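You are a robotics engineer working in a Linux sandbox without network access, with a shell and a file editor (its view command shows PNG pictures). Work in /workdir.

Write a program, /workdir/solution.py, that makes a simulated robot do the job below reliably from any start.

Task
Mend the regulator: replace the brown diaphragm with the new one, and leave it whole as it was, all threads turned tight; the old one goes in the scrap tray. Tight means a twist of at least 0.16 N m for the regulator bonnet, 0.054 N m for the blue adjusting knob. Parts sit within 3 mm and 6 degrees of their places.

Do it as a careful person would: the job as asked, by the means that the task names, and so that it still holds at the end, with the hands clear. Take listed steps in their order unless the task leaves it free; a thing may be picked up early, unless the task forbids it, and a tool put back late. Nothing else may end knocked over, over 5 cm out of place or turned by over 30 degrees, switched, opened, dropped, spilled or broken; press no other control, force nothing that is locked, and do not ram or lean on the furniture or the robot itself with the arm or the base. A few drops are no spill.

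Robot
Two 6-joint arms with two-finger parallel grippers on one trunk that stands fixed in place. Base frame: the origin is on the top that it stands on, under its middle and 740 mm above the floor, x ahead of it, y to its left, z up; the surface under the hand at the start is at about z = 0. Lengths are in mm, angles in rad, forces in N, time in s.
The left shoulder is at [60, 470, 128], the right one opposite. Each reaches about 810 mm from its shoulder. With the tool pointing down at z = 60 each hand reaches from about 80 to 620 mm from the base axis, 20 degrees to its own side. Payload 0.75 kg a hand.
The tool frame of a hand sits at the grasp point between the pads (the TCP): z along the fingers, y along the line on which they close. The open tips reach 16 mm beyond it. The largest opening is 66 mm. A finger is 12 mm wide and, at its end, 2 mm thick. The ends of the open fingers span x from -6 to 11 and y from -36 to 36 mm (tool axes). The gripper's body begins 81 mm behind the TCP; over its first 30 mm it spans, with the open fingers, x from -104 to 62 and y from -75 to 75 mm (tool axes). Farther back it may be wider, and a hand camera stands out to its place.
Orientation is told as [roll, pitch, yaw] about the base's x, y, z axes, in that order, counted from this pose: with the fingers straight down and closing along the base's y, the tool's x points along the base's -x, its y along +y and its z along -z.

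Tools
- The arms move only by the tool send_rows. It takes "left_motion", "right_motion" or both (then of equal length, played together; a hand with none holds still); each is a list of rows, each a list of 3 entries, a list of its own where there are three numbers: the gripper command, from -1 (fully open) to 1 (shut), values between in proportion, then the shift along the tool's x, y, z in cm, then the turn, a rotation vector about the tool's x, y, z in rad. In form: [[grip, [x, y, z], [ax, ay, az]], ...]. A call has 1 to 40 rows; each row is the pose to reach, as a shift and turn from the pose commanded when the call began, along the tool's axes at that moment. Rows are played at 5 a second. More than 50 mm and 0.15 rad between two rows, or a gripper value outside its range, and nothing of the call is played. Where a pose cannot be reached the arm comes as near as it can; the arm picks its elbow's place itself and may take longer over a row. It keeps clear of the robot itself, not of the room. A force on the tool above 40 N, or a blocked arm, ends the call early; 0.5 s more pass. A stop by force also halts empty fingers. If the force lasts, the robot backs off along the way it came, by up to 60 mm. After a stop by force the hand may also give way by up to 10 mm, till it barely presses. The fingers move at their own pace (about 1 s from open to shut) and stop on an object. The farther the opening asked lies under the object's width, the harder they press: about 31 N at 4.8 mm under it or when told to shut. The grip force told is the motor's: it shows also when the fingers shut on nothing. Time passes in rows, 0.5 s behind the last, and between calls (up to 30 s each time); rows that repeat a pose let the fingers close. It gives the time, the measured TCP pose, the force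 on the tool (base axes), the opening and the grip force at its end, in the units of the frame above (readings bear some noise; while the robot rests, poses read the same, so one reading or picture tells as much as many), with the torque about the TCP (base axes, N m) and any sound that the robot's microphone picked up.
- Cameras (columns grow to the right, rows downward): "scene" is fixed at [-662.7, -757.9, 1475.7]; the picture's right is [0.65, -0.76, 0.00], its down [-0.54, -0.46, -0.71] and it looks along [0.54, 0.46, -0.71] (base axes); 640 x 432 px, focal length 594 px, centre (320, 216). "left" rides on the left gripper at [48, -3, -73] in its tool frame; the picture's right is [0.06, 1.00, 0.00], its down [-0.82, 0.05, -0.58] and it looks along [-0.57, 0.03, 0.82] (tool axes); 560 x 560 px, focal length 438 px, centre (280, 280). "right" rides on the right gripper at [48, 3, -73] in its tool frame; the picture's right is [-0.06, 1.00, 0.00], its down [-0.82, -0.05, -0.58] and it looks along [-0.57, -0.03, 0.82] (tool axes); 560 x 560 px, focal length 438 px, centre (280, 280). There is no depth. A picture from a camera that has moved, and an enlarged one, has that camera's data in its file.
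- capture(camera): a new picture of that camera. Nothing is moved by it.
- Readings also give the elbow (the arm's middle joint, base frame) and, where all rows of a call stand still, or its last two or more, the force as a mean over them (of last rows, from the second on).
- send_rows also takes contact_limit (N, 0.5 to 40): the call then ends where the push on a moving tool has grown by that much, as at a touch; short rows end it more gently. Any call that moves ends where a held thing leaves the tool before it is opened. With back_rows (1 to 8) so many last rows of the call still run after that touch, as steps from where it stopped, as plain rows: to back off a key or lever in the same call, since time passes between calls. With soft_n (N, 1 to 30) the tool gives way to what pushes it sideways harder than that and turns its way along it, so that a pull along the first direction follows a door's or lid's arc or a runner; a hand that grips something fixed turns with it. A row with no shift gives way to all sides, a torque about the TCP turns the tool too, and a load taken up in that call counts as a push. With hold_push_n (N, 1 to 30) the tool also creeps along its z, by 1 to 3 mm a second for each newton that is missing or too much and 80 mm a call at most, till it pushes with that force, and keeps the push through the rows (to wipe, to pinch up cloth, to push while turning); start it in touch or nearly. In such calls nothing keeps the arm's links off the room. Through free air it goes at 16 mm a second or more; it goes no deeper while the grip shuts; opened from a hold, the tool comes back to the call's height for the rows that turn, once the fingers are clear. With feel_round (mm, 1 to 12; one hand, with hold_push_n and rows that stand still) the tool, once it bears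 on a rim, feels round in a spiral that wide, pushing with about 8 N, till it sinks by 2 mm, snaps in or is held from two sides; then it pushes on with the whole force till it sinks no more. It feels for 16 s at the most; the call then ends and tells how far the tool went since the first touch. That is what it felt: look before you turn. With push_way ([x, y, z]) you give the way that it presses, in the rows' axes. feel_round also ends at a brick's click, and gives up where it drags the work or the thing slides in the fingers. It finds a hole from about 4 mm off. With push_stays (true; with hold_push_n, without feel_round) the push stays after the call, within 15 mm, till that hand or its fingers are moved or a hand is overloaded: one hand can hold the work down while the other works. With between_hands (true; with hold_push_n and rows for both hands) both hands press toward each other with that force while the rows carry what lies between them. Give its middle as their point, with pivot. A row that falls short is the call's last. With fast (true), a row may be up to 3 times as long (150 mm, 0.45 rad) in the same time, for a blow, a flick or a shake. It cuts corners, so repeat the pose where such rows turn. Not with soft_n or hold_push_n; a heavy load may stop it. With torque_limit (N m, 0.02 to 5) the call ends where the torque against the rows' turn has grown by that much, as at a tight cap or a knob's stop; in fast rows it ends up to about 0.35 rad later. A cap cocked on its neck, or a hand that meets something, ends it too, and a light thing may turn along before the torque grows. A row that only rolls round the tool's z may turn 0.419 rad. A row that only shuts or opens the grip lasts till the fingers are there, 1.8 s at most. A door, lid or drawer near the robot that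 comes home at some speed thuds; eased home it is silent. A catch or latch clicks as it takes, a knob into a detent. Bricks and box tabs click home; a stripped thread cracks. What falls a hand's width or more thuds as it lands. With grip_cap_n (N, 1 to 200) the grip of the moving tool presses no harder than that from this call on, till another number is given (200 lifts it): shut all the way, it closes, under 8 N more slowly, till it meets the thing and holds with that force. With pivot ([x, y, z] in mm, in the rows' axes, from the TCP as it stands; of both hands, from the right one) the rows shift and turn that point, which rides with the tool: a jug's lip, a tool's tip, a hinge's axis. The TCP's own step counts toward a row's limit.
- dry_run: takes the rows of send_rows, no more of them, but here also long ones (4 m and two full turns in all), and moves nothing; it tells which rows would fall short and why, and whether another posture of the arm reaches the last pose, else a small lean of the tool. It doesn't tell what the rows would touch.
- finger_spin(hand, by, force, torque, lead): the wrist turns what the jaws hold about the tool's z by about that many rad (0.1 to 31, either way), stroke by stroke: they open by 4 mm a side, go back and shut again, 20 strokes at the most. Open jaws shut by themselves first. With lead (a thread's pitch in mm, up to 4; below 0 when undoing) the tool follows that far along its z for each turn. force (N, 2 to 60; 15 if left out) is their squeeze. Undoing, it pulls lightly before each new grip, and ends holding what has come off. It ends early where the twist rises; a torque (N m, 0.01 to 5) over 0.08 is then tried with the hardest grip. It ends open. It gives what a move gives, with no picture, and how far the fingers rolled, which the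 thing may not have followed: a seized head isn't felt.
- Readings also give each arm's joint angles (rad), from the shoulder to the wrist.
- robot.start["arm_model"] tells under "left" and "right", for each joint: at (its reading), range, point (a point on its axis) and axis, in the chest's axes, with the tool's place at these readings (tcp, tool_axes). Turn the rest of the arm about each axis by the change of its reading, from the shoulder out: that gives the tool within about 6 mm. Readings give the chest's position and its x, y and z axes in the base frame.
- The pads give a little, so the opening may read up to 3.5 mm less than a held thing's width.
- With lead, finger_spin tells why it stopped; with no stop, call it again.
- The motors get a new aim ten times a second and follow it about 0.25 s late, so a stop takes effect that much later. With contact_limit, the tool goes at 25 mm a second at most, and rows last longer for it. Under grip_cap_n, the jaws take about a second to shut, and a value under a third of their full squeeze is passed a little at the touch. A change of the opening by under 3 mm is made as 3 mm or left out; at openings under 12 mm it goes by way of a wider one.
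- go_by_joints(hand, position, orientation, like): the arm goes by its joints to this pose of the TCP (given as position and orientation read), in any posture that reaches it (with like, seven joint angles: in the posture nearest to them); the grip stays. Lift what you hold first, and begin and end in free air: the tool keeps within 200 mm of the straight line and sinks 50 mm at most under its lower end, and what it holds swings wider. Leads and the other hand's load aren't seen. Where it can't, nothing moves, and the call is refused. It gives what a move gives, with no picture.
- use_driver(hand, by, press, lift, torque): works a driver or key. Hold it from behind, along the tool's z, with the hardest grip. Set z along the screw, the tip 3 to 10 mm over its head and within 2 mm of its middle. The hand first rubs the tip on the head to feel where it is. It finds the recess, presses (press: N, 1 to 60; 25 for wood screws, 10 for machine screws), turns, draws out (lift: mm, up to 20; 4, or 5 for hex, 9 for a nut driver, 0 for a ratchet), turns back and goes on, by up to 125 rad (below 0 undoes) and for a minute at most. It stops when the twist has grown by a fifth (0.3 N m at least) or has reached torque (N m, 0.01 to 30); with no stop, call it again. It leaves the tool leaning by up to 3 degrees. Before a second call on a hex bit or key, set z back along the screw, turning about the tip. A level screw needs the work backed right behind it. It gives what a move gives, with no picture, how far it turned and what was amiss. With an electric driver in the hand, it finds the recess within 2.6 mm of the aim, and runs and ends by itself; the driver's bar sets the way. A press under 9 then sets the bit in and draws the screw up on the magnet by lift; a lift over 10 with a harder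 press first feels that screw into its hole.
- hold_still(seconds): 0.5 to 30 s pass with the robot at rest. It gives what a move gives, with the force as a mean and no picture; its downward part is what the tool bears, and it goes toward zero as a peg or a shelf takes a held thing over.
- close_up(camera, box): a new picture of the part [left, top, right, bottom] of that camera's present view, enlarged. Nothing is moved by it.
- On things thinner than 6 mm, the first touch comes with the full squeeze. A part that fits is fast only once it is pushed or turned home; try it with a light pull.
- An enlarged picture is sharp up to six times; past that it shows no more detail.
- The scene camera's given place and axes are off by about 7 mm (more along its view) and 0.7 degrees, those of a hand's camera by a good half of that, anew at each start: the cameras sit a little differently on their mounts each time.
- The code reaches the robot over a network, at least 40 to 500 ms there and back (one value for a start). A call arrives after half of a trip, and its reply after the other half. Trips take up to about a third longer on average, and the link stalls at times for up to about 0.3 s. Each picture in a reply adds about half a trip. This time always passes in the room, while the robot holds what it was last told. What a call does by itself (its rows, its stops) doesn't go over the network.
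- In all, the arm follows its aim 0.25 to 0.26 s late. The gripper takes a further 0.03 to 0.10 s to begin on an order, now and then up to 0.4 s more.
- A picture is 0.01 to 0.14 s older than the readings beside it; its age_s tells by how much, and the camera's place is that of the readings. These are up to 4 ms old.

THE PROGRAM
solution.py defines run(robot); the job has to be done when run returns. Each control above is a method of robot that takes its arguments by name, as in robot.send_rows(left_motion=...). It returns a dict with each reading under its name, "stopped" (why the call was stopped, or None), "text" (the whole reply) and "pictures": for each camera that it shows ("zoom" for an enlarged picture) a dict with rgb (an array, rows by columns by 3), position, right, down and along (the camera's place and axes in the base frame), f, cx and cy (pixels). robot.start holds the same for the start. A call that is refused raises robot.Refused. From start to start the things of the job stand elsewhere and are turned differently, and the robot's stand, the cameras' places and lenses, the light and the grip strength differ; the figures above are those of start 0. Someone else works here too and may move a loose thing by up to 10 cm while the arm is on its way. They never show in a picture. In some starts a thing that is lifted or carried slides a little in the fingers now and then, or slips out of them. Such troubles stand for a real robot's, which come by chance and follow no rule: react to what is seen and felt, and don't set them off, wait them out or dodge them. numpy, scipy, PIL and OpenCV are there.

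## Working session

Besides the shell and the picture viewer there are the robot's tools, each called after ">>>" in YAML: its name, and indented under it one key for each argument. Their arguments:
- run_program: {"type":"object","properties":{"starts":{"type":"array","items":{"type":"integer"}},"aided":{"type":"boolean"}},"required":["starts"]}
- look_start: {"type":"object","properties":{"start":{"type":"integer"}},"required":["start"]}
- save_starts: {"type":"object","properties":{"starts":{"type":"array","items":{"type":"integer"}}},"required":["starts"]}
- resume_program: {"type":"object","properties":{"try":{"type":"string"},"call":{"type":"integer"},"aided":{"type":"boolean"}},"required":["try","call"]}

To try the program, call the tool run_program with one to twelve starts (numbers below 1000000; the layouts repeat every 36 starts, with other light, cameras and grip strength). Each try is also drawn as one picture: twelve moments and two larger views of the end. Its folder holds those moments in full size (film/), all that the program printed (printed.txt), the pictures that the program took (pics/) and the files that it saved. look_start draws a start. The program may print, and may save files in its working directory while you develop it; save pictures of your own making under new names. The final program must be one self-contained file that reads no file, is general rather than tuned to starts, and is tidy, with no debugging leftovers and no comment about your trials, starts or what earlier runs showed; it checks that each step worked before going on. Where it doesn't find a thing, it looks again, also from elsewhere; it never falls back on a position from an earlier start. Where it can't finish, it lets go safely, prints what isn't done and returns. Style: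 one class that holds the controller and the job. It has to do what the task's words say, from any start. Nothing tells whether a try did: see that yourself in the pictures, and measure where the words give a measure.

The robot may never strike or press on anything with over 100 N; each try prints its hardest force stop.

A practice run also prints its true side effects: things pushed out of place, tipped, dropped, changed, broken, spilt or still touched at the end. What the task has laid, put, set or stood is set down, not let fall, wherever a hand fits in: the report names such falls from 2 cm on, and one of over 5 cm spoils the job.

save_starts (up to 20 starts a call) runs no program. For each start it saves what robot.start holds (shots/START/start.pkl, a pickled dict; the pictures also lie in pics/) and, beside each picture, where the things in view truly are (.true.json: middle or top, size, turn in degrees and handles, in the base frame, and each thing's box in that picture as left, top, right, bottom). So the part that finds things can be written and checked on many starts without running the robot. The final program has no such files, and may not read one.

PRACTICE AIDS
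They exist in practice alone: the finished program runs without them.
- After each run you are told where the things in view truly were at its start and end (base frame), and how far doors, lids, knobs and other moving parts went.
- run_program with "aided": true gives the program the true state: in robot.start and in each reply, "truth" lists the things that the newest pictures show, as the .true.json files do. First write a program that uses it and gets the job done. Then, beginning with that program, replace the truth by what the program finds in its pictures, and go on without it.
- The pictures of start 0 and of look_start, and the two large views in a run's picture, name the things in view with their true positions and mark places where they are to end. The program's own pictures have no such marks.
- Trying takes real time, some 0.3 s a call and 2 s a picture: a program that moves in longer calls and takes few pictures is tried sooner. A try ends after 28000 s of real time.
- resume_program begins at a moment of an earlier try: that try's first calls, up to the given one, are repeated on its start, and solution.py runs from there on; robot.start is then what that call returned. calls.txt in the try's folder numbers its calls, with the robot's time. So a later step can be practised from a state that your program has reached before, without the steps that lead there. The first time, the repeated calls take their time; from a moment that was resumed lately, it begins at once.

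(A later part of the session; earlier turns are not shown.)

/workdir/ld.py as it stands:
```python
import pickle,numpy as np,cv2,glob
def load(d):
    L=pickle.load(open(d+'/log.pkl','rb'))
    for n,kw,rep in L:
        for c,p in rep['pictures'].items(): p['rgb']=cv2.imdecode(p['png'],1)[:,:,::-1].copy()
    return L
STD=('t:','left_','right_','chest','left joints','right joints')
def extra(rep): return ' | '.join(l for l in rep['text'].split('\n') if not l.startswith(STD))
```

>>> run_program:
  starts: [200,201,202,203,204,205,206,207,208,209,210,211]
  aided: true

```text
start 200: the program ran to its end; ended at 758 s after 345 calls; force stops 0; side effects: none; picture: runs/057_start200/film.png
truly, at the start (base frame, mm): new diaphragm middle [155.0, -24.0, 9.0], turned -69.0 degrees; regulator bonnet middle [300.0, 120.0, 84.0], turned -90.0 degrees; blue adjusting knob middle [300.0, 120.0, 129.0], turned -90.0 degrees; scrap tray top [272.0, -88.0, 4.0], turned -115.0 degrees; scrap tray middle [272.0, -88.0, 15.0], turned -115.0 degrees; leaflet middle [574.0, 19.0, 133.0], turned -93.0 degrees; work gloves middle [568.0, 526.0, 13.0], turned -170.0 degrees
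truly, at the end (base frame, mm): new diaphragm middle [256.0, 280.0, 9.0], turned 59.0 degrees; green spring middle [300.0, 120.0, 77.0], turned -90.0 degrees; spring button middle [192.0, 319.0, 12.0], turned 29.0 degrees; regulator bonnet middle [375.0, 301.0, 32.0], turned 86.0 degrees; blue adjusting knob middle [375.0, 301.0, 80.0], turned 84.0 degrees; brown diaphragm middle [300.0, 120.0, 66.0], turned -90.0 degrees; scrap tray top [272.0, -88.0, 4.0], turned -115.0 degrees; red hose middle [325.0, -487.0, 5.0]; leaflet middle [574.0, 19.0, 133.0], turned -93.0 degrees; red hose plug middle [418.0, -415.0, 9.0], turned -90.0 degrees; red hose plug middle [418.0, -560.0, 9.0], turned -90.0 degrees; blue hose plug middle [418.0, -355.0, 9.0], turned -90.0 degrees; scrap tray middle [272.0, -88.0, 15.0], turned -115.0 degrees
Stopped: the place for the spring button is out of reach. Not done: take off the spring button; take out the spring; scrap the brown diaphragm; fit the new diaphragm; put back the spring; put back the spring button; put back and tighten the bonnet; tighten the knob.
calls 346 t 758.0 cpu 194 MB 404

start 201: the program ran to its end; ended at 586 s after 352 calls; force stops 0; side effects: none; picture: runs/057_start201/film.png
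truly, at the start (base frame, mm): new diaphragm middle [278.0, 22.0, 9.0], turned 161.0 degrees; regulator bonnet middle [300.0, 220.0, 84.0], turned -90.0 degrees; blue adjusting knob middle [300.0, 220.0, 129.0], turned -90.0 degrees; scrap tray top [386.0, -53.0, 4.0], turned -96.0 degrees; red hose middle [325.0, -387.0, 5.0]; red hose plug middle [418.0, -460.0, 9.0], turned -90.0 degrees; red hose plug middle [418.0, -315.0, 9.0], turned -90.0 degrees; blue hose plug middle [418.0, -255.0, 9.0], turned -90.0 degrees; hose chart middle [680.0, -550.0, 148.0], turned -90.0 degrees
truly, at the end (base frame, mm): new diaphragm middle [278.0, 22.0, 9.0], turned 161.0 degrees; green spring middle [185.0, 123.0, 16.0], turned 153.0 degrees; spring button middle [263.0, 371.0, 10.0], turned -162.0 degrees; regulator bonnet middle [155.0, 282.0, 32.0], turned -128.0 degrees; blue adjusting knob middle [155.0, 282.0, 80.0], turned -130.0 degrees; brown diaphragm middle [328.0, 177.0, 49.0], turned -82.0 degrees; scrap tray top [386.0, -53.0, 4.0], turned -96.0 degrees; red hose middle [325.0, -387.0, 5.0]; red hose plug middle [418.0, -460.0, 9.0], turned -90.0 degrees; red hose plug middle [418.0, -315.0, 9.0], turned -90.0 degrees; blue hose plug middle [418.0, -255.0, 9.0], turned -90.0 degrees; hose chart middle [680.0, -550.0, 148.0], turned -90.0 degrees
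Stopped: the brown diaphragm was not found. Not done: scrap the brown diaphragm; fit the new diaphragm; put back the spring; put back the spring button; put back and tighten the bonnet; tighten the knob.
calls 353 t 585.4 cpu 25 MB 365

start 202: the program ran to its end; ended at 653 s after 549 calls; force stops 0; side effects: none; picture: runs/057_start202/film.png
truly, at the start (base frame, mm): new diaphragm middle [284.0, -6.0, 9.0], turned -46.0 degrees; regulator bonnet middle [250.0, 170.0, 84.0], turned -90.0 degrees; blue adjusting knob middle [250.0, 170.0, 129.0], turned -90.0 degrees; scrap tray top [219.0, -134.0, 4.0], turned -110.0 degrees; red hose middle [275.0, -437.0, 5.0]; red hose plug middle [368.0, -510.0, 9.0], turned -90.0 degrees; red hose plug middle [368.0, -365.0, 9.0], turned -90.0 degrees; blue hose plug middle [368.0, -305.0, 9.0], turned -90.0 degrees; hose chart middle [630.0, -600.0, 148.0], turned -90.0 degrees; leaflet middle [570.0, 202.0, 133.0], turned -93.0 degrees
truly, at the end (base frame, mm): new diaphragm middle [284.0, -6.0, 9.0], turned -46.0 degrees; green spring middle [293.0, 529.0, 13.0], turned 104.0 degrees; regulator bonnet middle [259.0, 344.0, 32.0], turned 78.0 degrees; blue adjusting knob middle [259.0, 344.0, 80.0], turned 76.0 degrees; brown diaphragm middle [250.0, 170.0, 66.0], turned -90.0 degrees; scrap tray top [219.0, -134.0, 4.0], turned -110.0 degrees; red hose middle [275.0, -437.0, 5.0]; red hose plug middle [368.0, -510.0, 9.0], turned -90.0 degrees; red hose plug middle [368.0, -365.0, 9.0], turned -90.0 degrees; work gloves middle [518.0, 576.0, 13.0], turned -170.0 degrees; blue hose plug middle [368.0, -305.0, 9.0], turned -90.0 degrees; hose chart middle [630.0, -600.0, 148.0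], turned -90.0 degrees
Stopped: the spring could not be put in its place. Not done: take out the spring; scrap the brown diaphragm; fit the new diaphragm; put back the spring; put back the spring button; put back and tighten the bonnet; tighten the knob.
calls 550 t 653.1 cpu 47 MB 394

start 203: the program ran to its end; ended at 697 s after 399 calls; force stops 0; side effects: none; picture: runs/057_start203/film.png
truly, at the start (base frame, mm): new diaphragm middle [280.0, -84.0, 9.0], turned 82.0 degrees; regulator bonnet middle [250.0, 220.0, 84.0], turned -90.0 degrees; blue adjusting knob middle [250.0, 220.0, 129.0], turned -90.0 degrees; scrap tray top [306.0, 62.0, 4.0], turned -148.0 degrees; red hose plug middle [368.0, -460.0, 9.0], turned -90.0 degrees; red hose middle [275.0, -387.0, 5.0]; red hose plug middle [368.0, -315.0, 9.0], turned -90.0 degrees; blue hose plug middle [368.0, -255.0, 9.0], turned -90.0 degrees; leaflet middle [567.0, 263.0, 133.0], turned -93.0 degrees; hose chart middle [630.0, -550.0, 148.0], turned -90.0 degrees; scrap tray middle [306.0, 62.0, 15.0], turned -148.0 degrees
truly, at the end (base frame, mm): new diaphragm middle [280.0, -84.0, 9.0], turned 82.0 degrees; green spring middle [250.0, 220.0, 77.0], turned -90.0 degrees; spring button middle [280.0, 326.0, 11.0], turned 74.0 degrees; regulator bonnet middle [249.0, 384.0, 32.0], turned -71.0 degrees; blue adjusting knob middle [249.0, 384.0, 80.0], turned -74.0 degrees; brown diaphragm middle [250.0, 220.0, 66.0], turned -90.0 degrees; scrap tray top [306.0, 62.0, 4.0], turned -148.0 degrees; leaflet middle [567.0, 263.0, 133.0], turned -93.0 degrees; red hose plug middle [368.0, -460.0, 9.0], turned -90.0 degrees; red hose middle [275.0, -387.0, 5.0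]; red hose plug middle [368.0, -315.0, 9.0], turned -90.0 degrees; scrap tray middle [306.0, 62.0, 15.0], turned -148.0 degrees; blue hose plug middle [368.0, -255.0, 9.0], turned -90.0 degrees; hose chart middle [630.0, -550.0, 148.0], turned -90.0 degrees; work gloves middle [518.0, 626.0, 13.0], turned -170.0 degrees
Stopped: the spring button could not be put in its place. Not done: take off the spring button; take out the spring; scrap the brown diaphragm; fit the new diaphragm; put back the spring; put back the spring button; put back and tighten the bonnet; tighten the knob.
calls 400 t 697.2 cpu 46 MB 375

start 204: the program ran to its end; ended at 969 s after 756 calls; force stops 0; side effects: none; picture: runs/057_start204/film.png
truly, at the start (base frame, mm): new diaphragm middle [183.0, 98.0, 9.0], turned 57.0 degrees; regulator bonnet middle [250.0, 220.0, 84.0], turned -90.0 degrees; blue adjusting knob middle [250.0, 220.0, 129.0], turned -90.0 degrees; scrap tray top [310.0, 70.0, 4.0], turned -106.0 degrees; red hose plug middle [368.0, -460.0, 9.0], turned -90.0 degrees; red hose middle [275.0, -387.0, 5.0]; red hose plug middle [368.0, -315.0, 9.0], turned -90.0 degrees; blue hose plug middle [368.0, -255.0, 9.0], turned -90.0 degrees; hose chart middle [630.0, -550.0, 148.0], turned -90.0 degrees; leaflet middle [513.0, 150.0, 133.0], turned -91.0 degrees; scrap tray middle [310.0, 70.0, 15.0], turned -106.0 degrees
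truly, at the end (base frame, mm): new diaphragm middle [250.0, 220.0, 66.0], turned -34.0 degrees; green spring middle [300.0, 530.0, 13.0], turned 85.0 degrees; spring button middle [140.0, 293.0, 10.0], turned 141.0 degrees; regulator bonnet middle [269.0, 401.0, 32.0], turned -19.0 degrees; blue adjusting knob middle [269.0, 401.0, 80.0], turned -21.0 degrees; brown diaphragm middle [310.0, 66.0, 13.0], turned -144.0 degrees; scrap tray top [310.0, 70.0, 4.0], turned -106.0 degrees; red hose plug middle [368.0, -460.0, 9.0], turned -90.0 degrees; red hose middle [275.0, -387.0, 5.0]; work gloves middle [518.0, 626.0, 13.0], turned -170.0 degrees; red hose plug middle [368.0, -315.0, 9.0], turned -90.0 degrees; blue hose plug middle [368.0, -255.0, 9.0], turned -90.0 degrees; hose chart middle [630.0, -550.0, 148.0], turned -90.0 degrees
Stopped: the spring could not be put in its place. Not done: put back the spring; put back the spring button; put back and tighten the bonnet; tighten the knob.
calls 757 t 968.8 cpu 58 MB 401

start 205: the program ran to its end; ended at 401 s after 266 calls; force stops 0; side effects: none; picture: runs/057_start205/film.png
truly, at the start (base frame, mm): new diaphragm middle [274.0, 179.0, 9.0], turned -60.0 degrees; regulator bonnet middle [250.0, 320.0, 84.0], turned -90.0 degrees; blue adjusting knob middle [250.0, 320.0, 129.0], turned -90.0 degrees; scrap tray top [268.0, 18.0, 4.0], turned -107.0 degrees; leaflet middle [539.0, 296.0, 133.0], turned -84.0 degrees; red hose plug middle [368.0, -360.0, 9.0], turned -90.0 degrees; red hose middle [275.0, -287.0, 5.0]; hose chart middle [630.0, -450.0, 148.0], turned -90.0 degrees; red hose plug middle [368.0, -215.0, 9.0], turned -90.0 degrees; scrap tray middle [268.0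, 18.0, 15.0], turned -107.0 degrees
truly, at the end (base frame, mm): new diaphragm middle [274.0, 179.0, 9.0], turned -60.0 degrees; green spring middle [184.0, 496.0, 13.0], turned -55.0 degrees; spring button middle [166.0, 219.0, 10.0], turned 156.0 degrees; regulator bonnet middle [259.0, 497.0, 32.0], turned 20.0 degrees; blue adjusting knob middle [259.0, 497.0, 80.0], turned 20.0 degrees; brown diaphragm middle [250.0, 320.0, 66.0], turned -90.0 degrees; scrap tray top [268.0, 18.0, 4.0], turned -107.0 degrees; red hose plug middle [368.0, -360.0, 9.0], turned -90.0 degrees; red hose middle [275.0, -287.0, 5.0]; hose chart middle [630.0, -450.0, 148.0], turned -90.0 degrees; red hose plug middle [368.0, -215.0, 9.0], turned -90.0 degrees
Stopped: the place for the spring is out of reach. Not done: take out the spring; scrap the brown diaphragm; fit the new diaphragm; put back the spring; put back the spring button; put back and tighten the bonnet; tighten the knob.
calls 267 t 401.1 cpu 19 MB 383

start 206: the program ran to its end; ended at 776 s after 535 calls; force stops 0; side effects: none; picture: runs/057_start206/film.png
truly, at the start (base frame, mm): new diaphragm middle [174.0, 82.0, 9.0], turned 166.0 degrees; regulator bonnet middle [300.0, 120.0, 84.0], turned -90.0 degrees; blue adjusting knob middle [300.0, 120.0, 129.0], turned -90.0 degrees; red hose middle [325.0, -487.0, 5.0]; red hose plug middle [418.0, -415.0, 9.0], turned -90.0 degrees; red hose plug middle [418.0, -560.0, 9.0], turned -90.0 degrees; leaflet middle [574.0, 159.0, 133.0], turned -83.0 degrees; blue hose plug middle [418.0, -355.0, 9.0], turned -90.0 degrees
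truly, at the end (base frame, mm): new diaphragm middle [174.0, 82.0, 9.0], turned 166.0 degrees; green spring middle [300.0, 120.0, 77.0], turned -90.0 degrees; spring button middle [285.0, 441.0, 11.0], turned -81.0 degrees; regulator bonnet middle [224.0, 259.0, 32.0], turned 171.0 degrees; blue adjusting knob middle [224.0, 259.0, 80.0], turned 167.0 degrees; brown diaphragm middle [300.0, 120.0, 66.0], turned -90.0 degrees; red hose middle [325.0, -487.0, 5.0]; red hose plug middle [418.0, -415.0, 9.0], turned -90.0 degrees; red hose plug middle [418.0, -560.0, 9.0], turned -90.0 degrees; blue hose plug middle [418.0, -355.0, 9.0], turned -90.0 degrees; work gloves middle [568.0, 526.0, 13.0], turned -170.0 degrees; leaflet middle [574.0, 159.0, 133.0], turned -83.0 degrees
Stopped: the spring button could not be put in its place. Not done: take off the spring button; take out the spring; scrap the brown diaphragm; fit the new diaphragm; put back the spring; put back the spring button; put back and tighten the bonnet; tighten the knob.
calls 536 t 776.2 cpu 106 MB 405

start 207: the program ran to its end; ended at 342 s after 207 calls; force stops 0; side effects: none; picture: runs/057_start207/film.png
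truly, at the start (base frame, mm): new diaphragm middle [302.0, -123.0, 9.0], turned -154.0 degrees; regulator bonnet middle [250.0, 70.0, 84.0], turned -90.0 degrees; blue adjusting knob middle [250.0, 70.0, 129.0], turned -90.0 degrees; scrap tray top [131.0, 88.0, 4.0], turned 153.0 degrees; scrap tray middle [131.0, 88.0, 15.0], turned 153.0 degrees; leaflet middle [558.0, 45.0, 133.0], turned -84.0 degrees; blue hose plug middle [368.0, -405.0, 9.0], turned -90.0 degrees
truly, at the end (base frame, mm): new diaphragm middle [299.0, -121.0, 11.0], turned 7.0 degrees; regulator bonnet middle [250.0, 70.0, 84.0], turned -90.0 degrees; blue adjusting knob middle [250.0, 70.0, 129.0], turned -90.0 degrees; scrap tray top [131.0, 88.0, 4.0], turned 153.0 degrees; red hose middle [275.0, -537.0, 5.0]; red hose plug middle [368.0, -465.0, 9.0], turned -90.0 degrees; blue hose plug middle [368.0, -405.0, 9.0], turned -90.0 degrees; red hose plug middle [368.0, -610.0, 9.0], turned -90.0 degrees; hose chart middle [630.0, -700.0, 148.0], turned -90.0 degrees; work gloves middle [518.0, 476.0, 13.0], turned -170.0 degrees
Stopped: the new diaphragm was not found. Not done: find the regulator, the new diaphragm and the tray; back off the knob; take off the bonnet; take off the spring button; take out the spring; scrap the brown diaphragm; fit the new diaphragm; put back the spring; put back the spring button; put back and tighten the bonnet; tighten the knob.
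calls 208 t 341.8 cpu 20 MB 379

start 208: the program ran to its end; ended at 546 s after 299 calls; force stops 0; side effects: none; picture: runs/057_start208/film.png
truly, at the start (base frame, mm): new diaphragm middle [210.0, -66.0, 9.0], turned -143.0 degrees; regulator bonnet middle [250.0, 70.0, 84.0], turned -90.0 degrees; blue adjusting knob middle [250.0, 70.0, 129.0], turned -90.0 degrees; scrap tray top [347.0, -117.0, 4.0], turned -104.0 degrees; scrap tray middle [347.0, -117.0, 15.0], turned -104.0 degrees; leaflet middle [556.0, 61.0, 133.0], turned -91.0 degrees; blue hose plug middle [368.0, -405.0, 9.0], turned -90.0 degrees
truly, at the end (base frame, mm): new diaphragm middle [210.0, -66.0, 9.0], turned -143.0 degrees; green spring middle [249.0, 91.0, 78.0], turned -93.0 degrees; spring button middle [292.0, 236.0, 10.0], turned -116.0 degrees; regulator bonnet middle [153.0, 194.0, 32.0], turned -55.0 degrees; blue adjusting knob middle [153.0, 194.0, 80.0], turned -59.0 degrees; brown diaphragm middle [250.0, 70.0, 66.0], turned -90.0 degrees; scrap tray top [347.0, -117.0, 4.0], turned -104.0 degrees; red hose middle [275.0, -537.0, 5.0]; red hose plug middle [368.0, -465.0, 9.0], turned -90.0 degrees; blue hose plug middle [368.0, -405.0, 9.0], turned -90.0 degrees; red hose plug middle [368.0, -610.0, 9.0], turned -90.0 degrees; hose chart middle [630.0, -700.0, 148.0], turned -90.0 degrees
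Stopped: the spring was not found. Not done: take out the spring; scrap the brown diaphragm; fit the new diaphragm; put back the spring; put back the spring button; put back and tighten the bonnet; tighten the knob.
calls 300 t 546.1 cpu 54 MB 368

start 209: the program ran to its end; ended at 638 s after 451 calls; force stops 0; side effects: none; picture: runs/057_start209/film.png
truly, at the start (base frame, mm): new diaphragm middle [378.0, 172.0, 9.0], turned -12.0 degrees; regulator bonnet middle [300.0, 320.0, 84.0], turned -90.0 degrees; blue adjusting knob middle [300.0, 320.0, 129.0], turned -90.0 degrees; scrap tray top [337.0, -6.0, 4.0], turned -121.0 degrees; red hose plug middle [418.0, -360.0, 9.0], turned -90.0 degrees; red hose middle [325.0, -287.0, 5.0]; red hose plug middle [418.0, -215.0, 9.0], turned -90.0 degrees; leaflet middle [603.0, 281.0, 133.0], turned -97.0 degrees; hose chart middle [680.0, -450.0, 148.0], turned -90.0 degrees
truly, at the end (base frame, mm): new diaphragm middle [342.0, 151.0, 11.0], turned -112.0 degrees; green spring middle [440.0, 522.0, 16.0], turned -6.0 degrees; spring button middle [276.0, 467.0, 10.0], turned -119.0 degrees; regulator bonnet middle [177.0, 224.0, 32.0], turned -52.0 degrees; blue adjusting knob middle [177.0, 224.0, 80.0], turned -56.0 degrees; brown diaphragm middle [338.0, -5.0, 13.0], turned -95.0 degrees; scrap tray top [337.0, -6.0, 4.0], turned -121.0 degrees; red hose plug middle [418.0, -360.0, 9.0], turned -90.0 degrees; red hose middle [325.0, -287.0, 5.0]; red hose plug middle [418.0, -215.0, 9.0], turned -90.0 degrees; hose chart middle [680.0, -450.0, 148.0], turned -90.0 degrees
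Stopped: the new diaphragm was not found. Not done: fit the new diaphragm; put back the spring; put back the spring button; put back and tighten the bonnet; tighten the knob.
calls 452 t 638.2 cpu 40 MB 367

start 210: the program ran to its end; ended at 856 s after 589 calls; force stops 0; side effects: reg perished was dropped, not set down; picture: runs/057_start210/film.png
truly, at the start (base frame, mm): new diaphragm middle [140.0, 35.0, 9.0], turned -149.0 degrees; regulator bonnet middle [200.0, 120.0, 84.0], turned -90.0 degrees; blue adjusting knob middle [200.0, 120.0, 129.0], turned -90.0 degrees; scrap tray top [247.0, -130.0, 4.0], turned -57.0 degrees; leaflet middle [512.0, 71.0, 133.0], turned -91.0 degrees; red hose plug middle [318.0, -415.0, 9.0], turned -90.0 degrees; red hose plug middle [318.0, -560.0, 9.0], turned -90.0 degrees; red hose middle [225.0, -487.0, 5.0]; blue hose plug middle [318.0, -355.0, 9.0], turned -90.0 degrees; hose chart middle [580.0, -650.0, 148.0], turned -90.0 degrees; work gloves middle [468.0, 526.0, 13.0], turned -170.0 degrees
truly, at the end (base frame, mm): new diaphragm middle [140.0, 35.0, 9.0], turned -149.0 degrees; brown diaphragm middle [217.0, -36.0, 9.0], turned -124.0 degrees; scrap tray top [247.0, -130.0, 4.0], turned -57.0 degrees; red hose plug middle [318.0, -415.0, 9.0], turned -90.0 degrees; red hose plug middle [318.0, -560.0, 9.0], turned -90.0 degrees; red hose middle [225.0, -487.0, 5.0]; blue hose plug middle [318.0, -355.0, 9.0], turned -90.0 degrees; hose chart middle [580.0, -650.0, 148.0], turned -90.0 degrees; work gloves middle [468.0, 526.0, 13.0], turned -170.0 degrees
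Stopped: the brown diaphragm was not found. Not done: scrap the brown diaphragm; fit the new diaphragm; put back the spring; put back the spring button; put back and tighten the bonnet; tighten the knob.
calls 590 t 855.8 cpu 77 MB 379

start 211: the program ran to its end; ended at 573 s after 361 calls; force stops 0; side effects: none; picture: runs/057_start211/film.png
truly, at the start (base frame, mm): new diaphragm middle [246.0, 133.0, 9.0], turned 6.0 degrees; regulator bonnet middle [300.0, 270.0, 84.0], turned -90.0 degrees; blue adjusting knob middle [300.0, 270.0, 129.0], turned -90.0 degrees; scrap tray top [298.0, -36.0, 4.0], turned -79.0 degrees; red hose plug middle [418.0, -410.0, 9.0], turned -90.0 degrees; red hose middle [325.0, -337.0, 5.0]; leaflet middle [603.0, 307.0, 133.0], turned -82.0 degrees; red hose plug middle [418.0, -265.0, 9.0], turned -90.0 degrees; blue hose plug middle [418.0, -205.0, 9.0], turned -90.0 degrees; hose chart middle [680.0, -500.0, 148.0], turned -90.0 degrees
truly, at the end (base frame, mm): new diaphragm middle [246.0, 133.0, 9.0], turned 6.0 degrees; green spring middle [300.0, 509.0, 16.0], turned -75.0 degrees; spring button middle [302.0, 428.0, 10.0], turned -146.0 degrees; regulator bonnet middle [141.0, 280.0, 32.0], turned -82.0 degrees; blue adjusting knob middle [141.0, 280.0, 80.0], turned -81.0 degrees; brown diaphragm middle [295.0, 142.0, 9.0], turned 138.0 degrees; scrap tray top [298.0, -36.0, 4.0], turned -79.0 degrees; red hose plug middle [418.0, -410.0, 9.0], turned -90.0 degrees; red hose middle [325.0, -337.0, 5.0]; red hose plug middle [418.0, -265.0, 9.0], turned -90.0 degrees; blue hose plug middle [418.0, -205.0, 9.0], turned -90.0 degrees; hose chart middle [680.0, -500.0, 148.0],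 turned -90.0 degrees
Stopped: the brown diaphragm was not found. Not done: scrap the brown diaphragm; fit the new diaphragm; put back the spring; put back the spring button; put back and tighten the bonnet; tighten the knob.
calls 362 t 573.3 cpu 24 MB 356
```

```bash
cd /workdir; for n in 200 201 202 203 204 205 206 207 208 209 210 211; do d=runs/057_start$n; echo "== $n"; awk '/INJECT/{print; want=1; next} want&&/> (pick|relocate|search)/{print last; want=0} /TRUE/{last=$0} /< bring/{print}' $d/dbg.txt | sed -E 's/  */ /g' | cut -c1-90 | awk '/INJECT/{on=1} on' | grep -v "bring" | tr '\n' ';'; echo; grep "TRUE" $d/dbg.txt | grep -E "tilt [0-9]{2}" | tail -1 | sed -E 's/  */ /g'; done
```

```text
== 200
 123 INJECT new diaphragm <[148.7 27.6 68.3] t3.0 y-142>; 124 TRUE new diaphragm [162.0, 33.0, 9.0] tilt 0 [0.0, 18.0]; 274 INJECT spring button <[168.5 301.5 58.7] t0.4 y-57>; 275 TRUE spring button [192.0, 319.0, 12.0] tilt 120 [-5.0, 28.0];
 275 TRUE spring button [192.0, 319.0, 12.0] tilt 120 [-5.0, 28.0]
== 201
 292 INJECT brown diaphragm <[308. 172.6 76. ] t1.9 y29>; 293 TRUE brown diaphragm [328.0, 177.0, 49.0] tilt 147 [28.0, 71.0];
 293 TRUE brown diaphragm [328.0, 177.0, 49.0] tilt 147 [28.0, 71.0]
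== 202
 232 INJECT spring <[273.3 230.7 119.5] t0.4 y-3>; 234 TRUE green spring [336.0, 322.0, 13.0] tilt 90 [-3.0, 29.0];
 543 TRUE green spring [293.0, 529.0, 13.0] tilt 90 [-3.0, 29.0]
== 203
 206 INJECT spring button <[152.2 283.8 104.9] t0.3 y-69>; 207 TRUE spring button [283.0, 318.0, 12.0] tilt 120 [-9.0, 33.0];
 393 TRUE spring button [280.0, 326.0, 11.0] tilt 119 [-9.0, 32.0]
== 204
 271 INJECT brown diaphragm <[254. 213. 75.] t0.8 y40>; 272 TRUE brown diaphragm [252.0, 216.0, 70.0] tilt 11 [55.0, 85.0]; 329 INJECT new diaphragm <[226.5 172.6 77. ] t0.3 y-26>; 330 TRUE new diaphragm [177.0, 102.0, 9.0] tilt 0 [0.0, 18.0]; 409 INJECT spring <[390.8 457.5 83.8] t1.2 y16>; 412 TRUE green spring [270.0, 595.0, 13.0] tilt 90 [-5.0, 31.0];
 750 TRUE green spring [300.0, 530.0, 13.0] tilt 90 [-6.0, 31.0]
== 205
 249 INJECT spring <[262.6 552.9 118.8] t0.1 y27>; 250 TRUE green spring [184.0, 496.0, 13.0] tilt 90 [-5.0, 31.0];
 250 TRUE green spring [184.0, 496.0, 13.0] tilt 90 [-5.0, 31.0]
== 206
 224 INJECT spring button <[319.3 341.8 105.9] t0.4 y-40>; 225 TRUE spring button [322.0, 319.0, 12.0] tilt 120 [-9.0, 32.0];
 529 TRUE spring button [285.0, 441.0, 11.0] tilt 119 [-10.0, 32.0]
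== 207
 147 INJECT new diaphragm <[ 318.6 -119.8 163.8] t16.6 y-100>; 149 TRUE new diaphragm [299.0, -121.0, 11.0] tilt 134 [-15.0, 37.0];
 149 TRUE new diaphragm [299.0, -121.0, 11.0] tilt 134 [-15.0, 37.0]
== 208
 237 INJECT spring <[255. 87.4 93. ] t0.4 y-4>; 238 TRUE green spring [249.0, 91.0, 78.0] tilt 0 [62.0, 94.0];
== 209
 255 INJECT spring <[308.4 357.3 91.9] t0.3 y36>; 258 TRUE green spring [479.0, 507.0, 13.0] tilt 90 [-4.0, 30.0]; 338 INJECT brown diaphragm <[308.5 178.3 75.4] t0.5 y1>; 339 TRUE brown diaphragm [316.0, 182.0, 9.0] tilt 0 [0.0, 18.0]; 392 INJECT new diaphragm <[332.8 241.3 75.3] t0.0 y-5>; 394 TRUE new diaphragm [342.0, 151.0, 11.0] tilt 134 [-18.0, 39.0];
 394 TRUE new diaphragm [342.0, 151.0, 11.0] tilt 134 [-18.0, 39.0]
== 210
 215 INJECT spring button <[280. 300.9 30.8] t0.1 y-21>; 216 TRUE spring button [299.0, 337.0, 10.0] tilt 180 [0.0, 20.0]; 427 INJECT spring <[226.1 172.3 91.8] t0.5 y32>; 428 TRUE green spring [223.0, 260.0, 13.0] tilt 90 [-3.0, 29.0]; 523 INJECT brown diaphragm <[239.4 -65.1 77. ] t12.4 y-42>; 525 TRUE brown diaphragm [217.0, -36.0, 9.0] tilt 180 [0.0, 18.0];
 525 TRUE brown diaphragm [217.0, -36.0, 9.0] tilt 180 [0.0, 18.0]
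== 211
 246 INJECT spring <[420.4 90.5 69.2] t0.3 y-47>; 247 TRUE green spring [423.0, 88.0, 16.0] tilt 0 [0.0, 32.0]; 302 INJECT brown diaphragm <[298.7 167.4 76.3] t0.3 y10>; 304 TRUE brown diaphragm [295.0, 142.0, 9.0] tilt 180 [0.0, 18.0];
 304 TRUE brown diaphragm [295.0, 142.0, 9.0] tilt 180 [0.0, 18.0]
```

```bash
cd /workdir; cat > tr.sh <<'EOF'
# compact trace: tr.sh RUN from to [n]
awk -v a=$2 -v b=$3 '$1>=a && $1<=b' runs/$1/dbg.txt | grep -v "  fit \|move -> True\|site view\|settle -> True\|anchor" | sed -E 's/  */ /g; s/detect view (spring button|spring|bonnet|new diaphragm|brown diaphragm) <[^>]*>/det/; s/ t=[0-9.]+//; s/TRUE (green spring|spring button|new diaphragm|brown diaphragm)/T/; s/(tilt [0-9]+) .*/\1/; s/\.[0-9]+//g; s/spring button/btn/' | awk '{k=$2; if(k=="T"&&pk=="T"){held=$0; next}; if(held!=""){print held; held=""}; pk=k; print}' | cut -c1-${5:-100} | head -${4:-70}
EOF
sh tr.sh 057_start206 224 400 110
```

```text
 224 T [324, 341, 115] tilt 0
 224 INJECT btn <[319 341 105] t0 y-40>
 225 !! None heard: thud
 225 T [322, 319, 12] tilt 120
 226 move -> False n=6 at <[319. 342 133] t-0 y-40> err [1 7 1] F[9, -6, 1]
 226 < park -> False 
 227 inspect -> False 
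 227 > pick btn
 229 choose -> <[318 343. 133] t-0 y-26> 
 232 det 40 -> <[318 328 16] t119 y170> 
 232 < pick -> False 
 232 > pick btn
 234 choose -> <[317 318 24] t-20 y85> 
 242 det 40 -> <[318 330. 17. ] t119 y170> 
 247 det 40 -> <[318 329 17] t119 y170> 
 248 T [322, 319, 11] tilt 119
 248 shut 200 -> None gap 24 force 22
 250 T [322, 319, 23] tilt 119
 250 < pick -> True 
 251 inspect -> True in_hand [-6 0 10] axis [56 1] place <[319 330 28] t119 y86>
 251 > park btn
 252 T [323, 318, 24] tilt 119
 252 choose -> <[363 287 23] t-21 y-48> 
 253 T [322, 318, 53] tilt 119
 261 T [367, 286, 34] tilt 120
 261 inspect -> True in_hand [-6 0 10] axis [56 1] place <[369 281 40] t119 y-49>
 261 > set_down btn <[370. 280. 16] t119 y-49>
 262 T [368, 285, 14] tilt 120
 263 inspect -> True in_hand [-6 0 10] axis [56 1] place <[369 280 19] t119 y-49>
 264 T [368, 285, 11] tilt 120
 267 T [368, 284, 11] tilt 119
 267 creep 15 [-6 0 10] -> False n=4 at <[364 286 24] t-20 y-48> F[-7, 4, 12]
 267 > release btn
 268 T [369, 284, 11] tilt 119
 272 det 40 -> <[370 279 17. ] t119 y-49> 
 272 < release -> <[370 279 17. ] t119 y-49> 
 272 < set_down -> <[370 279 17. ] t119 y-49> 
 272 < park -> False 
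 272 > pick btn
 274 choose -> <[362 289 23] t-36 y131> 
 283 det 40 -> <[370 280 16] t119 y-49> 
 290 det 40 -> <[371 280 17] t119 y-49> 
 291 T [370, 285, 11] tilt 119
 291 shut 200 -> None gap 24 force 22
 293 T [369, 285, 23] tilt 119
 293 < pick -> True 
 294 inspect -> True in_hand [ 5 0 12] axis [-56 1] place <[371 281 29] t118 y130>
 294 > park btn
 295 T [370, 284, 25] tilt 119
 295 choose -> <[367 282 17] t-40 y-51> 
 297 T [369, 285, 73] tilt 118
 305 T [379, 273, 37] tilt 43
 306 inspect -> True in_hand [ 5 0 12] axis [-56 1] place <[371 280 31] t42 y-49>
 306 > set_down btn <[370. 280. 4] t43 y-49>
 308 T [378, 274, 15] tilt 43
 309 inspect -> True in_hand [ 5 0 12] axis [-56 1] place <[371 280 9] t42 y-49>
 310 T [378, 274, 14] tilt 43
 314 T [380, 273, 13] tilt 43
 314 creep 4 [ 5 0 12] -> False n=5 at <[369 282 20] t-40 y-50> F[-2, 2, 10]
 314 > release btn
 315 T [380, 274, 13] tilt 43
 316 T [380, 274, 12] tilt 44
 319 det 40 -> <[372 280 5] t43 y-49> 
 319 < release -> <[372 280 5] t43 y-49> 
 319 < set_down -> <[372 280 5] t43 y-49> 
 319 < park -> False 
 319 > pick btn
 321 choose -> <[376 276 23] t-4 y-47> 
 332 det 40 -> <[371 281 5] t43 y-49> 
 336 det 40 -> <[371 281 5] t43 y-49> 
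 337 shut 200 -> None gap 24 force 22
 339 T [381, 273, 26] tilt 43
 339 < pick -> True 
 340 inspect -> True in_hand [ 4 0 19] axis [-36 0] place <[372 280 19] t43 y-47>
 340 > park btn
 341 T [383, 273, 28] tilt 43
 341 choose -> <[367 282. 21] t-22 y-49> 
 343 !! stopped in row 8 (left hand): the held thing left the tool; the commanded pose is now the me
 343 T [323, 290, 10] tilt 180
 343 move -> False n=2 at <[376. 276 113] t-3 y-47> err [ 0 -0 12] F[-2, 2, -0]
 343 < park -> False 
 344 inspect -> False 
 344 > pick btn
 346 choose -> <[377 275 112] t-8 y-47> 
 349 det 40 -> None 
 350 > relocate btn
 353 det 130 -> <[318 291 20] t-2 y-62> 
 353 < relocate -> None 
 353 < pick -> False 
 353 > pick btn
 355 choose -> <[316 297 22] t-40 y-69> 
 363 det 40 -> <[319 291 21] t-0 y-62> 
 367 det 40 -> <[319 292. 21] t-0 y-62> 
 368 T [323, 291, 10] tilt 180
 368 shut 200 -> None gap 25 force 22
 370 T [322, 290, 21] tilt 180
 370 < pick -> True 
 371 inspect -> True in_hand [-2 0 5] axis [36 -0] place <[318 291 32] t-0 y-69>
 371 > park btn
 372 T [323, 289, 23] tilt 180
 372 choose -> <[249 409 22] t-20 y-18> 
 373 T [320, 289, 33] tilt 179
 379 T [247, 411, 37] tilt 120
 380 inspect -> True in_hand [-2 0 5] axis [37. -0] place <[250 410. 42] t119 y-18>
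 380 > set_down btn <[250. 410. 16] t119 y-18>
 381 T [248, 411, 15] tilt 121
 382 inspect -> True in_hand [-2 0 5 ] axis [37. -0] place <[251 409 20] t120 y-17>
 383 T [248, 411, 13] tilt 120
 384 T [247, 411, 11] tilt 120
 386 creep 15 [-2 0 5 ] -> True n=4 at <[249 408 22. ] t-20 y-18> F[-1, 2, 13]
```

```bash
cd /workdir; sh tr.sh 057_start203 206 400 200 | grep -v "det 40 -> <\|> release\|< release\|< set_down" | head -60; echo; sh tr.sh 057_start200 274 400 16; sh tr.sh 057_start200 330 400 16
```

```text
 206 T [151, 280, 114] tilt 1
 206 INJECT btn <[152 283 104] t0 y-69>
 207 !! None heard: thud
 207 T [283, 318, 12] tilt 120
 208 move -> False n=6 at <[150 284 131] t-0 y-70> err [-10 5 1] F[1, -2, -1]
 208 < park -> False 
 209 inspect -> False 
 209 > pick btn
 211 choose -> <[150 284 133] t-0 y-64> 
 214 det 40 -> None 
 215 > relocate btn
 218 det 130 -> None 
 218 > search btn
 223 det 220 -> <[274 324 14] t118 y41> 
 228 < search -> None 
 228 < relocate -> None 
 228 < pick -> False 
 228 > pick btn
 230 choose -> <[289 327 19] t-44 y-168> 
 243 T [283, 319, 11] tilt 119
 244 settle -> False n=1 at <[294 338 25] t-43 y-168> err [ -6 -12 -3] F[-1, 16, 16]
 245 < pick -> False 
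 245 > pick btn
 247 choose -> <[287 326 21] t-44 y12> 
 259 settle -> False n=0 at <[293. 337. 28.] t-43 y11> err [-5 -9 -6] F[6, 11, 19]
 260 < pick -> False 
 260 > pick btn
 262 choose -> <[287 327 21] t-44 y10> 
 268 T [282, 321, 11] tilt 120
 268 settle -> False n=1 at <[293 337 26] t-43 y8> err [ -6 -10 -5] F[-0, 14, 19]
 269 T [282, 320, 11] tilt 119
 269 < pick -> False 
 269 > pick btn
 271 choose -> <[287. 327 21] t-44 y-170> 
 283 settle -> False n=0 at <[295 339 25] t-43 y-169> err [ -9 -11 -4] F[12, 11, 15]
 284 < pick -> False 
 284 > pick btn
 286 choose -> <[286 328 21] t-44 y10> 
 297 T [282, 321, 11] tilt 119
 297 settle -> False n=0 at <[291 337 27] t-44 y9> err [-4 -8 -6] F[7, 10, 17]
 298 < pick -> False 
 298 > pick btn
 300 choose -> <[286 328 21] t-44 y-170> 
 314 settle -> False n=2 at <[293 341 21] t-44 y-169> err [ -6 -13. -0] F[5, 13, 13]
 315 < pick -> False 
 315 > pick btn
 317 choose -> <[286 328 21] t-44 y9> 
 329 T [282, 323, 11] tilt 119
 329 settle -> False n=1 at <[291 338 25] t-43 y8> err [-5 -9 -3] F[1, 14, 20]
 330 < pick -> False 
 330 > pick btn
 332 choose -> <[286 329 21] t-44 y-170> 
 345 T [281, 323, 11] tilt 119
 346 settle -> False n=2 at <[291 342 20] t-44 y-170> err [ -5 -11 0] F[2, 11, 13]
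 347 < pick -> False 
 347 > pick btn
 349 choose -> <[286 330 21] t-44 y9> 
 361 T [281, 324, 11] tilt 119
 361 settle -> False n=1 at <[289 339 24. ] t-44 y7> err [-4 -8 -2] F[-2, 12, 15]
 362 < pick -> False 

 274 T [175, 308, 70] tilt 1
 274 INJECT btn <[168 301 58] t0 y-57>
 275 T [192, 319, 12] tilt 120
 276 move -> False n=3 at <[168 300 84] t-0 y-57> err [ 2. -1. -32] F[1, -2, 2]
 276 < park -> False 
 277 inspect -> False 
 277 > pick btn
 279 choose -> <[168. 301 85] t-0 y-57> 
 282 det 40 -> None 
 283 > relocate btn
 288 det 130 -> None 
 288 > search btn
 293 det 220 -> None 
 296 det 220 -> None 
 299 det 220 -> None 
 304 det 220 -> None 
 330 det 220 -> None 
 335 det 220 -> None 
 340 det 220 -> <[488 -25 3] t55 y17> 
 343 det 40 -> <[486 -25 3] t56 y14> 
 343 < search -> None 
 343 < relocate -> None 
 343 < pick -> False 
 343 > pick btn
 344 > withdraw
 345 < withdraw -> None 
```

```bash
cd /workdir; sh tr.sh 057_start202 232 560 300 | grep -v "det 40 -> <\|> release\|< release\|< set_down\|> p\|< p" | head -75; echo;  sh tr.sh 057_start204 409 560 300 | grep -v "det 40 -> <\|> release\|< release\|< set_down\|> p\|< p" | head -45
```

```text
 232 T [271, 225, 136] tilt 0
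 232 INJECT spring <[273 230 119] t0 y-3>
 233 !! None heard: thud
 233 T [316, 308, 13] tilt 90
 233 TRUE regulator bonnet [259, 344, 32] tilt 0
 233 TRUE blue adjusting knob [259, 344, 80] tilt 0
 234 T [336, 322, 13] tilt 90
 234 move -> False n=4 at <[273 230 144. ] t-0 y-4> err [ 76 219 -0] F[6, -8, 2]
 235 inspect -> False 
 237 choose -> <[273 230 146] t-0 y-48> 
 241 det 40 -> None 
 242 > relocate spring
 245 det 130 -> <[345 314 11] t90 y-146> 
 245 < relocate -> None 
 247 choose -> <[335 328 23] t-0 y-56> 
 256 T [336, 321, 13] tilt 90
 256 shut 18 -> None gap 24 force 17
 258 T [335, 321, 23] tilt 90
 259 inspect -> True in_hand [-17 -0 10] axis [57 0] place <[344 313 23] t90 y-82>
 260 T [336, 321, 24] tilt 90
 260 choose -> <[273 507 23] t-0 y10> 
 262 T [335, 322, 115] tilt 90
 266 T [277, 504, 44] tilt 90
 267 inspect -> True in_hand [-17 -0 10] axis [57 0] place <[290 511 43] t89 y59>
 267 > set_down spring <[290. 510. 13.] t90 y14>
 268 T [277, 502, 18] tilt 90
 269 inspect -> True in_hand [-17 -0 10 ] axis [57 0] place <[290 510 16] t90 y-5>
 270 T [275, 502, 14] tilt 91
 271 T [275, 501, 13] tilt 91
 271 creep 12 [-17 -0 10 ] -> True n=2 at <[271 506 23] t-1 y10> F[-4, 0, -0]
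 273 T [275, 501, 13] tilt 90
 278 choose -> <[270 505 22] t-12 y9> 
 287 shut 18 -> None gap 24 force 16
 289 T [275, 501, 24] tilt 90
 290 inspect -> True in_hand [-16 0 13] axis [56 -0] place <[288 508 23] t92 y10>
 291 T [275, 501, 25] tilt 90
 291 choose -> <[291 534 23] t-8 y15> 
 292 T [275, 501, 38] tilt 90
 293 T [297, 529, 44] tilt 93
 294 inspect -> True in_hand [-16 0 13] axis [56 -0] place <[309 539 42] t90 y30>
 294 > set_down spring <[310. 540. 13.] t90 y39>
 295 T [297, 531, 19] tilt 93
 296 inspect -> True in_hand [-16 0 13] axis [56 -0] place <[310. 540 17] t89 y75>
 297 T [296, 530, 17] tilt 93
 298 T [294, 530, 14] tilt 94
 298 creep 12 [-16 0 13] -> True n=2 at <[289 534 23. ] t-7 y15> F[-4, -0, 2]
 300 T [294, 530, 13] tilt 90
 305 choose -> <[288 534 22] t-16 y16> 
 313 shut 18 -> None gap 24 force 16
 315 T [293, 531, 24] tilt 90
 316 inspect -> True in_hand [-15 -0 16] axis [55 -0] place <[306 541 22] t91 y18>
 317 T [294, 531, 24] tilt 90
 317 choose -> <[291 534 25. ] t-14 y15> 
 318 T [292, 531, 38] tilt 90
 319 T [296, 529, 44] tilt 92
 320 inspect -> True in_hand [-15 -0 16] axis [55 -0] place <[309 539 42] t90 y1>
 320 > set_down spring <[310. 540. 13.] t90 y67>
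 321 T [296, 529, 19] tilt 92
 322 inspect -> True in_hand [-15 -0 16] axis [55 -0] place <[310 539 17] t90 y-72>
 323 T [295, 529, 17] tilt 92
 324 T [294, 529, 14] tilt 93
 324 creep 12 [-15 -0 16] -> True n=2 at <[289 533 24] t-12 y15> F[-3, -0, 2]
 326 T [294, 529, 13] tilt 90
 331 choose -> <[288 533 22] t-16 y15> 
 343 T [294, 528, 13] tilt 90
 343 shut 18 -> None gap 24 force 16
 345 T [293, 529, 24] tilt 90
 346 inspect -> True in_hand [-17 0 15] axis [55 -0] place <[307 538 23] t91 y9>
 347 T [294, 529, 25] tilt 90
 347 choose -> <[290 534 24] t-14 y15> 
 348 T [293, 528, 39] tilt 90
 349 T [296, 529, 45] tilt 92
 350 inspect -> True in_hand [-17 0 15 ] axis [55 -0] place <[309 539 43. ] t90 y-36>
 350 > set_down spring <[310. 540. 13.] t90 y49>
 351 T [296, 530, 19] tilt 92

 409 T [389, 458, 100] tilt 1
 409 INJECT spring <[390 457 83] t1 y16>
 410 T [374, 553, 13] tilt 90
 411 T [273, 594, 13] tilt 90
 411 move -> False n=3 at <[389 457 111] t-0 y16> err [0 1 9. ] F[1, 0, 0]
 411 < install -> False 
 412 T [270, 595, 13] tilt 90
 412 inspect -> False 
 414 choose -> <[391. 457 111] t-0 y15> 
 417 det 40 -> None 
 418 > relocate spring
 420 det 130 -> None 
 423 det 130 -> <[277 606 12] t90 y154> 
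 423 < relocate -> None 
 425 choose -> <[268 588 23] t-20 y64> 
 438 T [271, 594, 13] tilt 90
 438 shut 18 -> None gap 24 force 15
 440 T [271, 595, 24] tilt 90
 441 T [271, 595, 25] tilt 90
 441 inspect -> True in_hand [-16 -0 17] axis [54 0] place <[278 610. 24] t91 y85>
 441 > install spring
 442 inspect -> True in_hand [-16 -0 17] axis [54 0] place <[278 610. 24] t91 y85>
 443 T [272, 595, 25] tilt 90
 443 choose -> <[298 531 24] t-18 y-4> 
 444 T [271, 595, 40] tilt 90
 448 T [302, 533, 43] tilt 88
 449 inspect -> True in_hand [-16 -0 17] axis [54 0] place <[319 532. 42] t90 y22>
 449 > set_down spring <[320. 530. 13.] t90 y-4>
 450 T [303, 531, 17] tilt 88
 451 inspect -> True in_hand [-16 -0 17] axis [54 0] place <[320 530. 17. ] t89 y-61>
 452 T [301, 531, 14] tilt 87
 453 T [300, 531, 13] tilt 89
 453 creep 12 [-16 -0 17] -> True n=2 at <[296 530 24] t-16 y-4> F[-7, -3, 2]
 454 T [300, 531, 13] tilt 88
 455 T [300, 531, 13] tilt 90
 458 < install -> False 
 460 choose -> <[298. 530 23] t-20 y-4> 
 467 T [301, 531, 13] tilt 90
 467 shut 18 -> None gap 24 force 18
 469 T [301, 530, 24] tilt 90
 470 T [301, 530, 25] tilt 90
 470 inspect -> True in_hand [-16 -0 15] axis [54 -0] place <[318 528 25] t93 y1>
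 470 > install spring
 471 inspect -> True in_hand [-16 -0 15] axis [54 -0] place <[318 528 25] t93 y1>
 472 T [301, 531, 25] tilt 90
```

```bash
cd /workdir; cat t34.py | head -30; cat rp.py; for r in 207:149 209:394 210:525 211:304 201:293 208:238 200:275; do n=${r%:*}; c=${r#*:}; echo -n "$n: "; awk -v a=$c '$1>=a && /detect view/{printf "%s ", $1}' runs/057_start$n/dbg.txt | cut -c1-100; echo; done
```

```text
from bench import *
import sys
ims=[];lab=[]
for spec in sys.argv[1:]:
    n,ii=spec.split(':');r=Run(n)
    for i in map(int,ii.split(',')):
        v=r.view(i);ims.append(v.rgb[:,:,::-1].copy());lab.append('%s %d'%(n[-2:],i))
sheet(ims,3,labels=lab)
# offline replay: runs the present main.py against a log until call N (or divergence); gives the job object
import sys,glob,numpy as np,cv2
from ld import load
import importlib
class Stop(BaseException): pass
class Fake:
    class Refused(Exception): pass
    def __init__(s,L,upto): s.L=L;s.start=L[0][2];s.i=0;s.upto=upto
    def __getattr__(s,n):
        def g(**kw):
            s.i+=1
            if s.i>s.upto or s.i>=len(s.L): raise Stop()
            assert s.L[s.i][0]==n,(s.i,s.L[s.i][0],n)
            return s.L[s.i][2]
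        return g
def rundir(p): return sorted(glob.glob('runs/%s*'%p))[-1]
def replay(p,upto,mod='main'):
    M=importlib.import_module(mod)
    L=load(rundir(p));f=Fake(L,upto);job=M.RegulatorRepair(f)
    try: job.run()
    except Stop: pass
    return M,job,L
def view_at(M,job,L,i):
    p=L[i][2]['pictures']['left']
    j=max(k for k in range(i+1) if 'left_joint angles' in L[k][2])
    rep=L[j][2]
    q=job.solve(M.camera_pose(p)@np.linalg.inv(job.read_mount),np.take(rep['left_joint angles'],M.JOINTS))
    v=M.Record(rgb=p['rgb'],joints=q,gap=rep['left_finger_gap'],focal=p['f'],centre=np.array([p['cx'],p['cy']])-.5)
    return job.develop(v)
def overlay(M,job,v,shape,frame,im=None,col=(0,255,0),z=1):
    if im is None: im=cv2.resize(v.rgb[:,:,::-1],None,fx=z,fy=z,interpolation=cv2.INTER_CUBIC).copy()
    eye=M.apply(np.linalg.inv(frame),v.camera[:3,3])
    for p in job.project(v,M.apply(frame,shape(eye)[0])):
        cv2.circle(im,tuple(np.int32(np.round(((p+.5)*z-.5)*16))),16*max(1,z//2),col,-1,cv2.LINE_AA,4)
    return im
207: 156 161 164 167 170 175 178 183 188 193 196 201 206 

209: 401 405 408 411 414 419 422 427 430 437 442 445 450 

210: 534 539 542 545 548 553 558 563 568 573 578 583 588 

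211: 311 315 318 321 324 327 332 335 340 345 350 355 360 

201: 301 306 309 312 315 318 323 326 331 336 341 346 351 

208: 246 249 252 257 262 265 270 275 280 285 288 293 298 

200: 282 288 293 296 299 304 307 312 315 322 325 330 335 340 343 
```

```bash
cd /workdir; cat bench.py | head -40; python3 t34.py 057_start207:156,161 057_start209:401,405 057_start210:534,539 057_start211:311,315 057_start201:301,306 057_start208:246 057_start200:282,288
```

```text
# offline access to recorded views, with each run's calibration taken from its dbg.txt
import re,glob,numpy as np,cv2,functools
from ld import load
import main as M
from main import *
np.set_printoptions(suppress=True,precision=2,linewidth=200)
num=lambda s:np.array([float(x) for x in re.findall(r'-?\d+\.?\d*(?:e-?\d+)?',s)])
def frame_of(s):
    v=num(s);return upright(v[:3],np.radians(v[4]))
class Run:
    def __init__(s,p):
        s.dir=sorted(glob.glob('runs/%s'%p))[-1];s.L=load(s.dir);s.lines=open(s.dir+'/dbg.txt').read().split('\n');s.name=p
        class R: start=s.L[0][2]
        j=s.job=RegulatorRepair(R)
        l=next(l for l in s.lines if '< calibrate' in l)
        m=re.search(r'offsets (\[.*?\]) mount (\[.*?\]) reg (<.*?>) gain (\[.*?\])',l)
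        j.offsets=np.radians(num(m[1]));d=num(m[2])
        j.mount=pose(j.read_mount[:3,3]+d[:3],turn(d[3:]/57)@j.read_mount[:3,:3])
        j.regulator=frame_of(m[3]);j.gain=np.float32(num(m[4]))
    def reply(s,i): return next(s.L[k][2] for k in range(i,-1,-1) if 'left_joint angles' in s.L[k][2])
    def view(s,i):
        p=s.L[i][2]['pictures']['left'];j=s.job;rep=s.reply(i)
        q=j.solve(camera_pose(p)@inv(j.read_mount),np.take(rep['left_joint angles'],JOINTS))
        return j.develop(dict(rgb=p['rgb'],joints=q,gap=rep['left_finger_gap'],focal=p['f'],centre=np.array([p['cx'],p['cy']])-.5))
    def find(s,pat):
        return [(int(l.split()[0]),l) for l in s.lines if re.search(pat,l) and l.split()[0].isdigit()]
    def truth(s,i,name):
        for k in range(i,-1,-1):
            for t in s.L[k][2].get('truth',[]):
                if t['name']==name and 'centre' in t: return t
def draw(j,v,shape,frame,z=1,im=None,col=(0,255,0)):
    if im is None: im=cv2.resize(v.rgb[:,:,::-1],None,fx=z,fy=z,interpolation=cv2.INTER_CUBIC).copy()
    eye=apply(inv(frame),v.camera[:3,3])
    for p in j.project(v,apply(frame,shape(eye)[0])):
        cv2.circle(im,tuple(np.int32(np.round(((p+.5)*z-.5)*16))),22,col,-1,cv2.LINE_AA,4)
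    return im
def sheet(ims,cols,fn='v/a.jpg',labels=None):
    ims=list(ims)
    if labels:
        for im,l in zip(ims,labels): cv2.putText(im,str(l),(4,16),0,.55,(0,0,255),2)
```

View /workdir/v/a.jpg

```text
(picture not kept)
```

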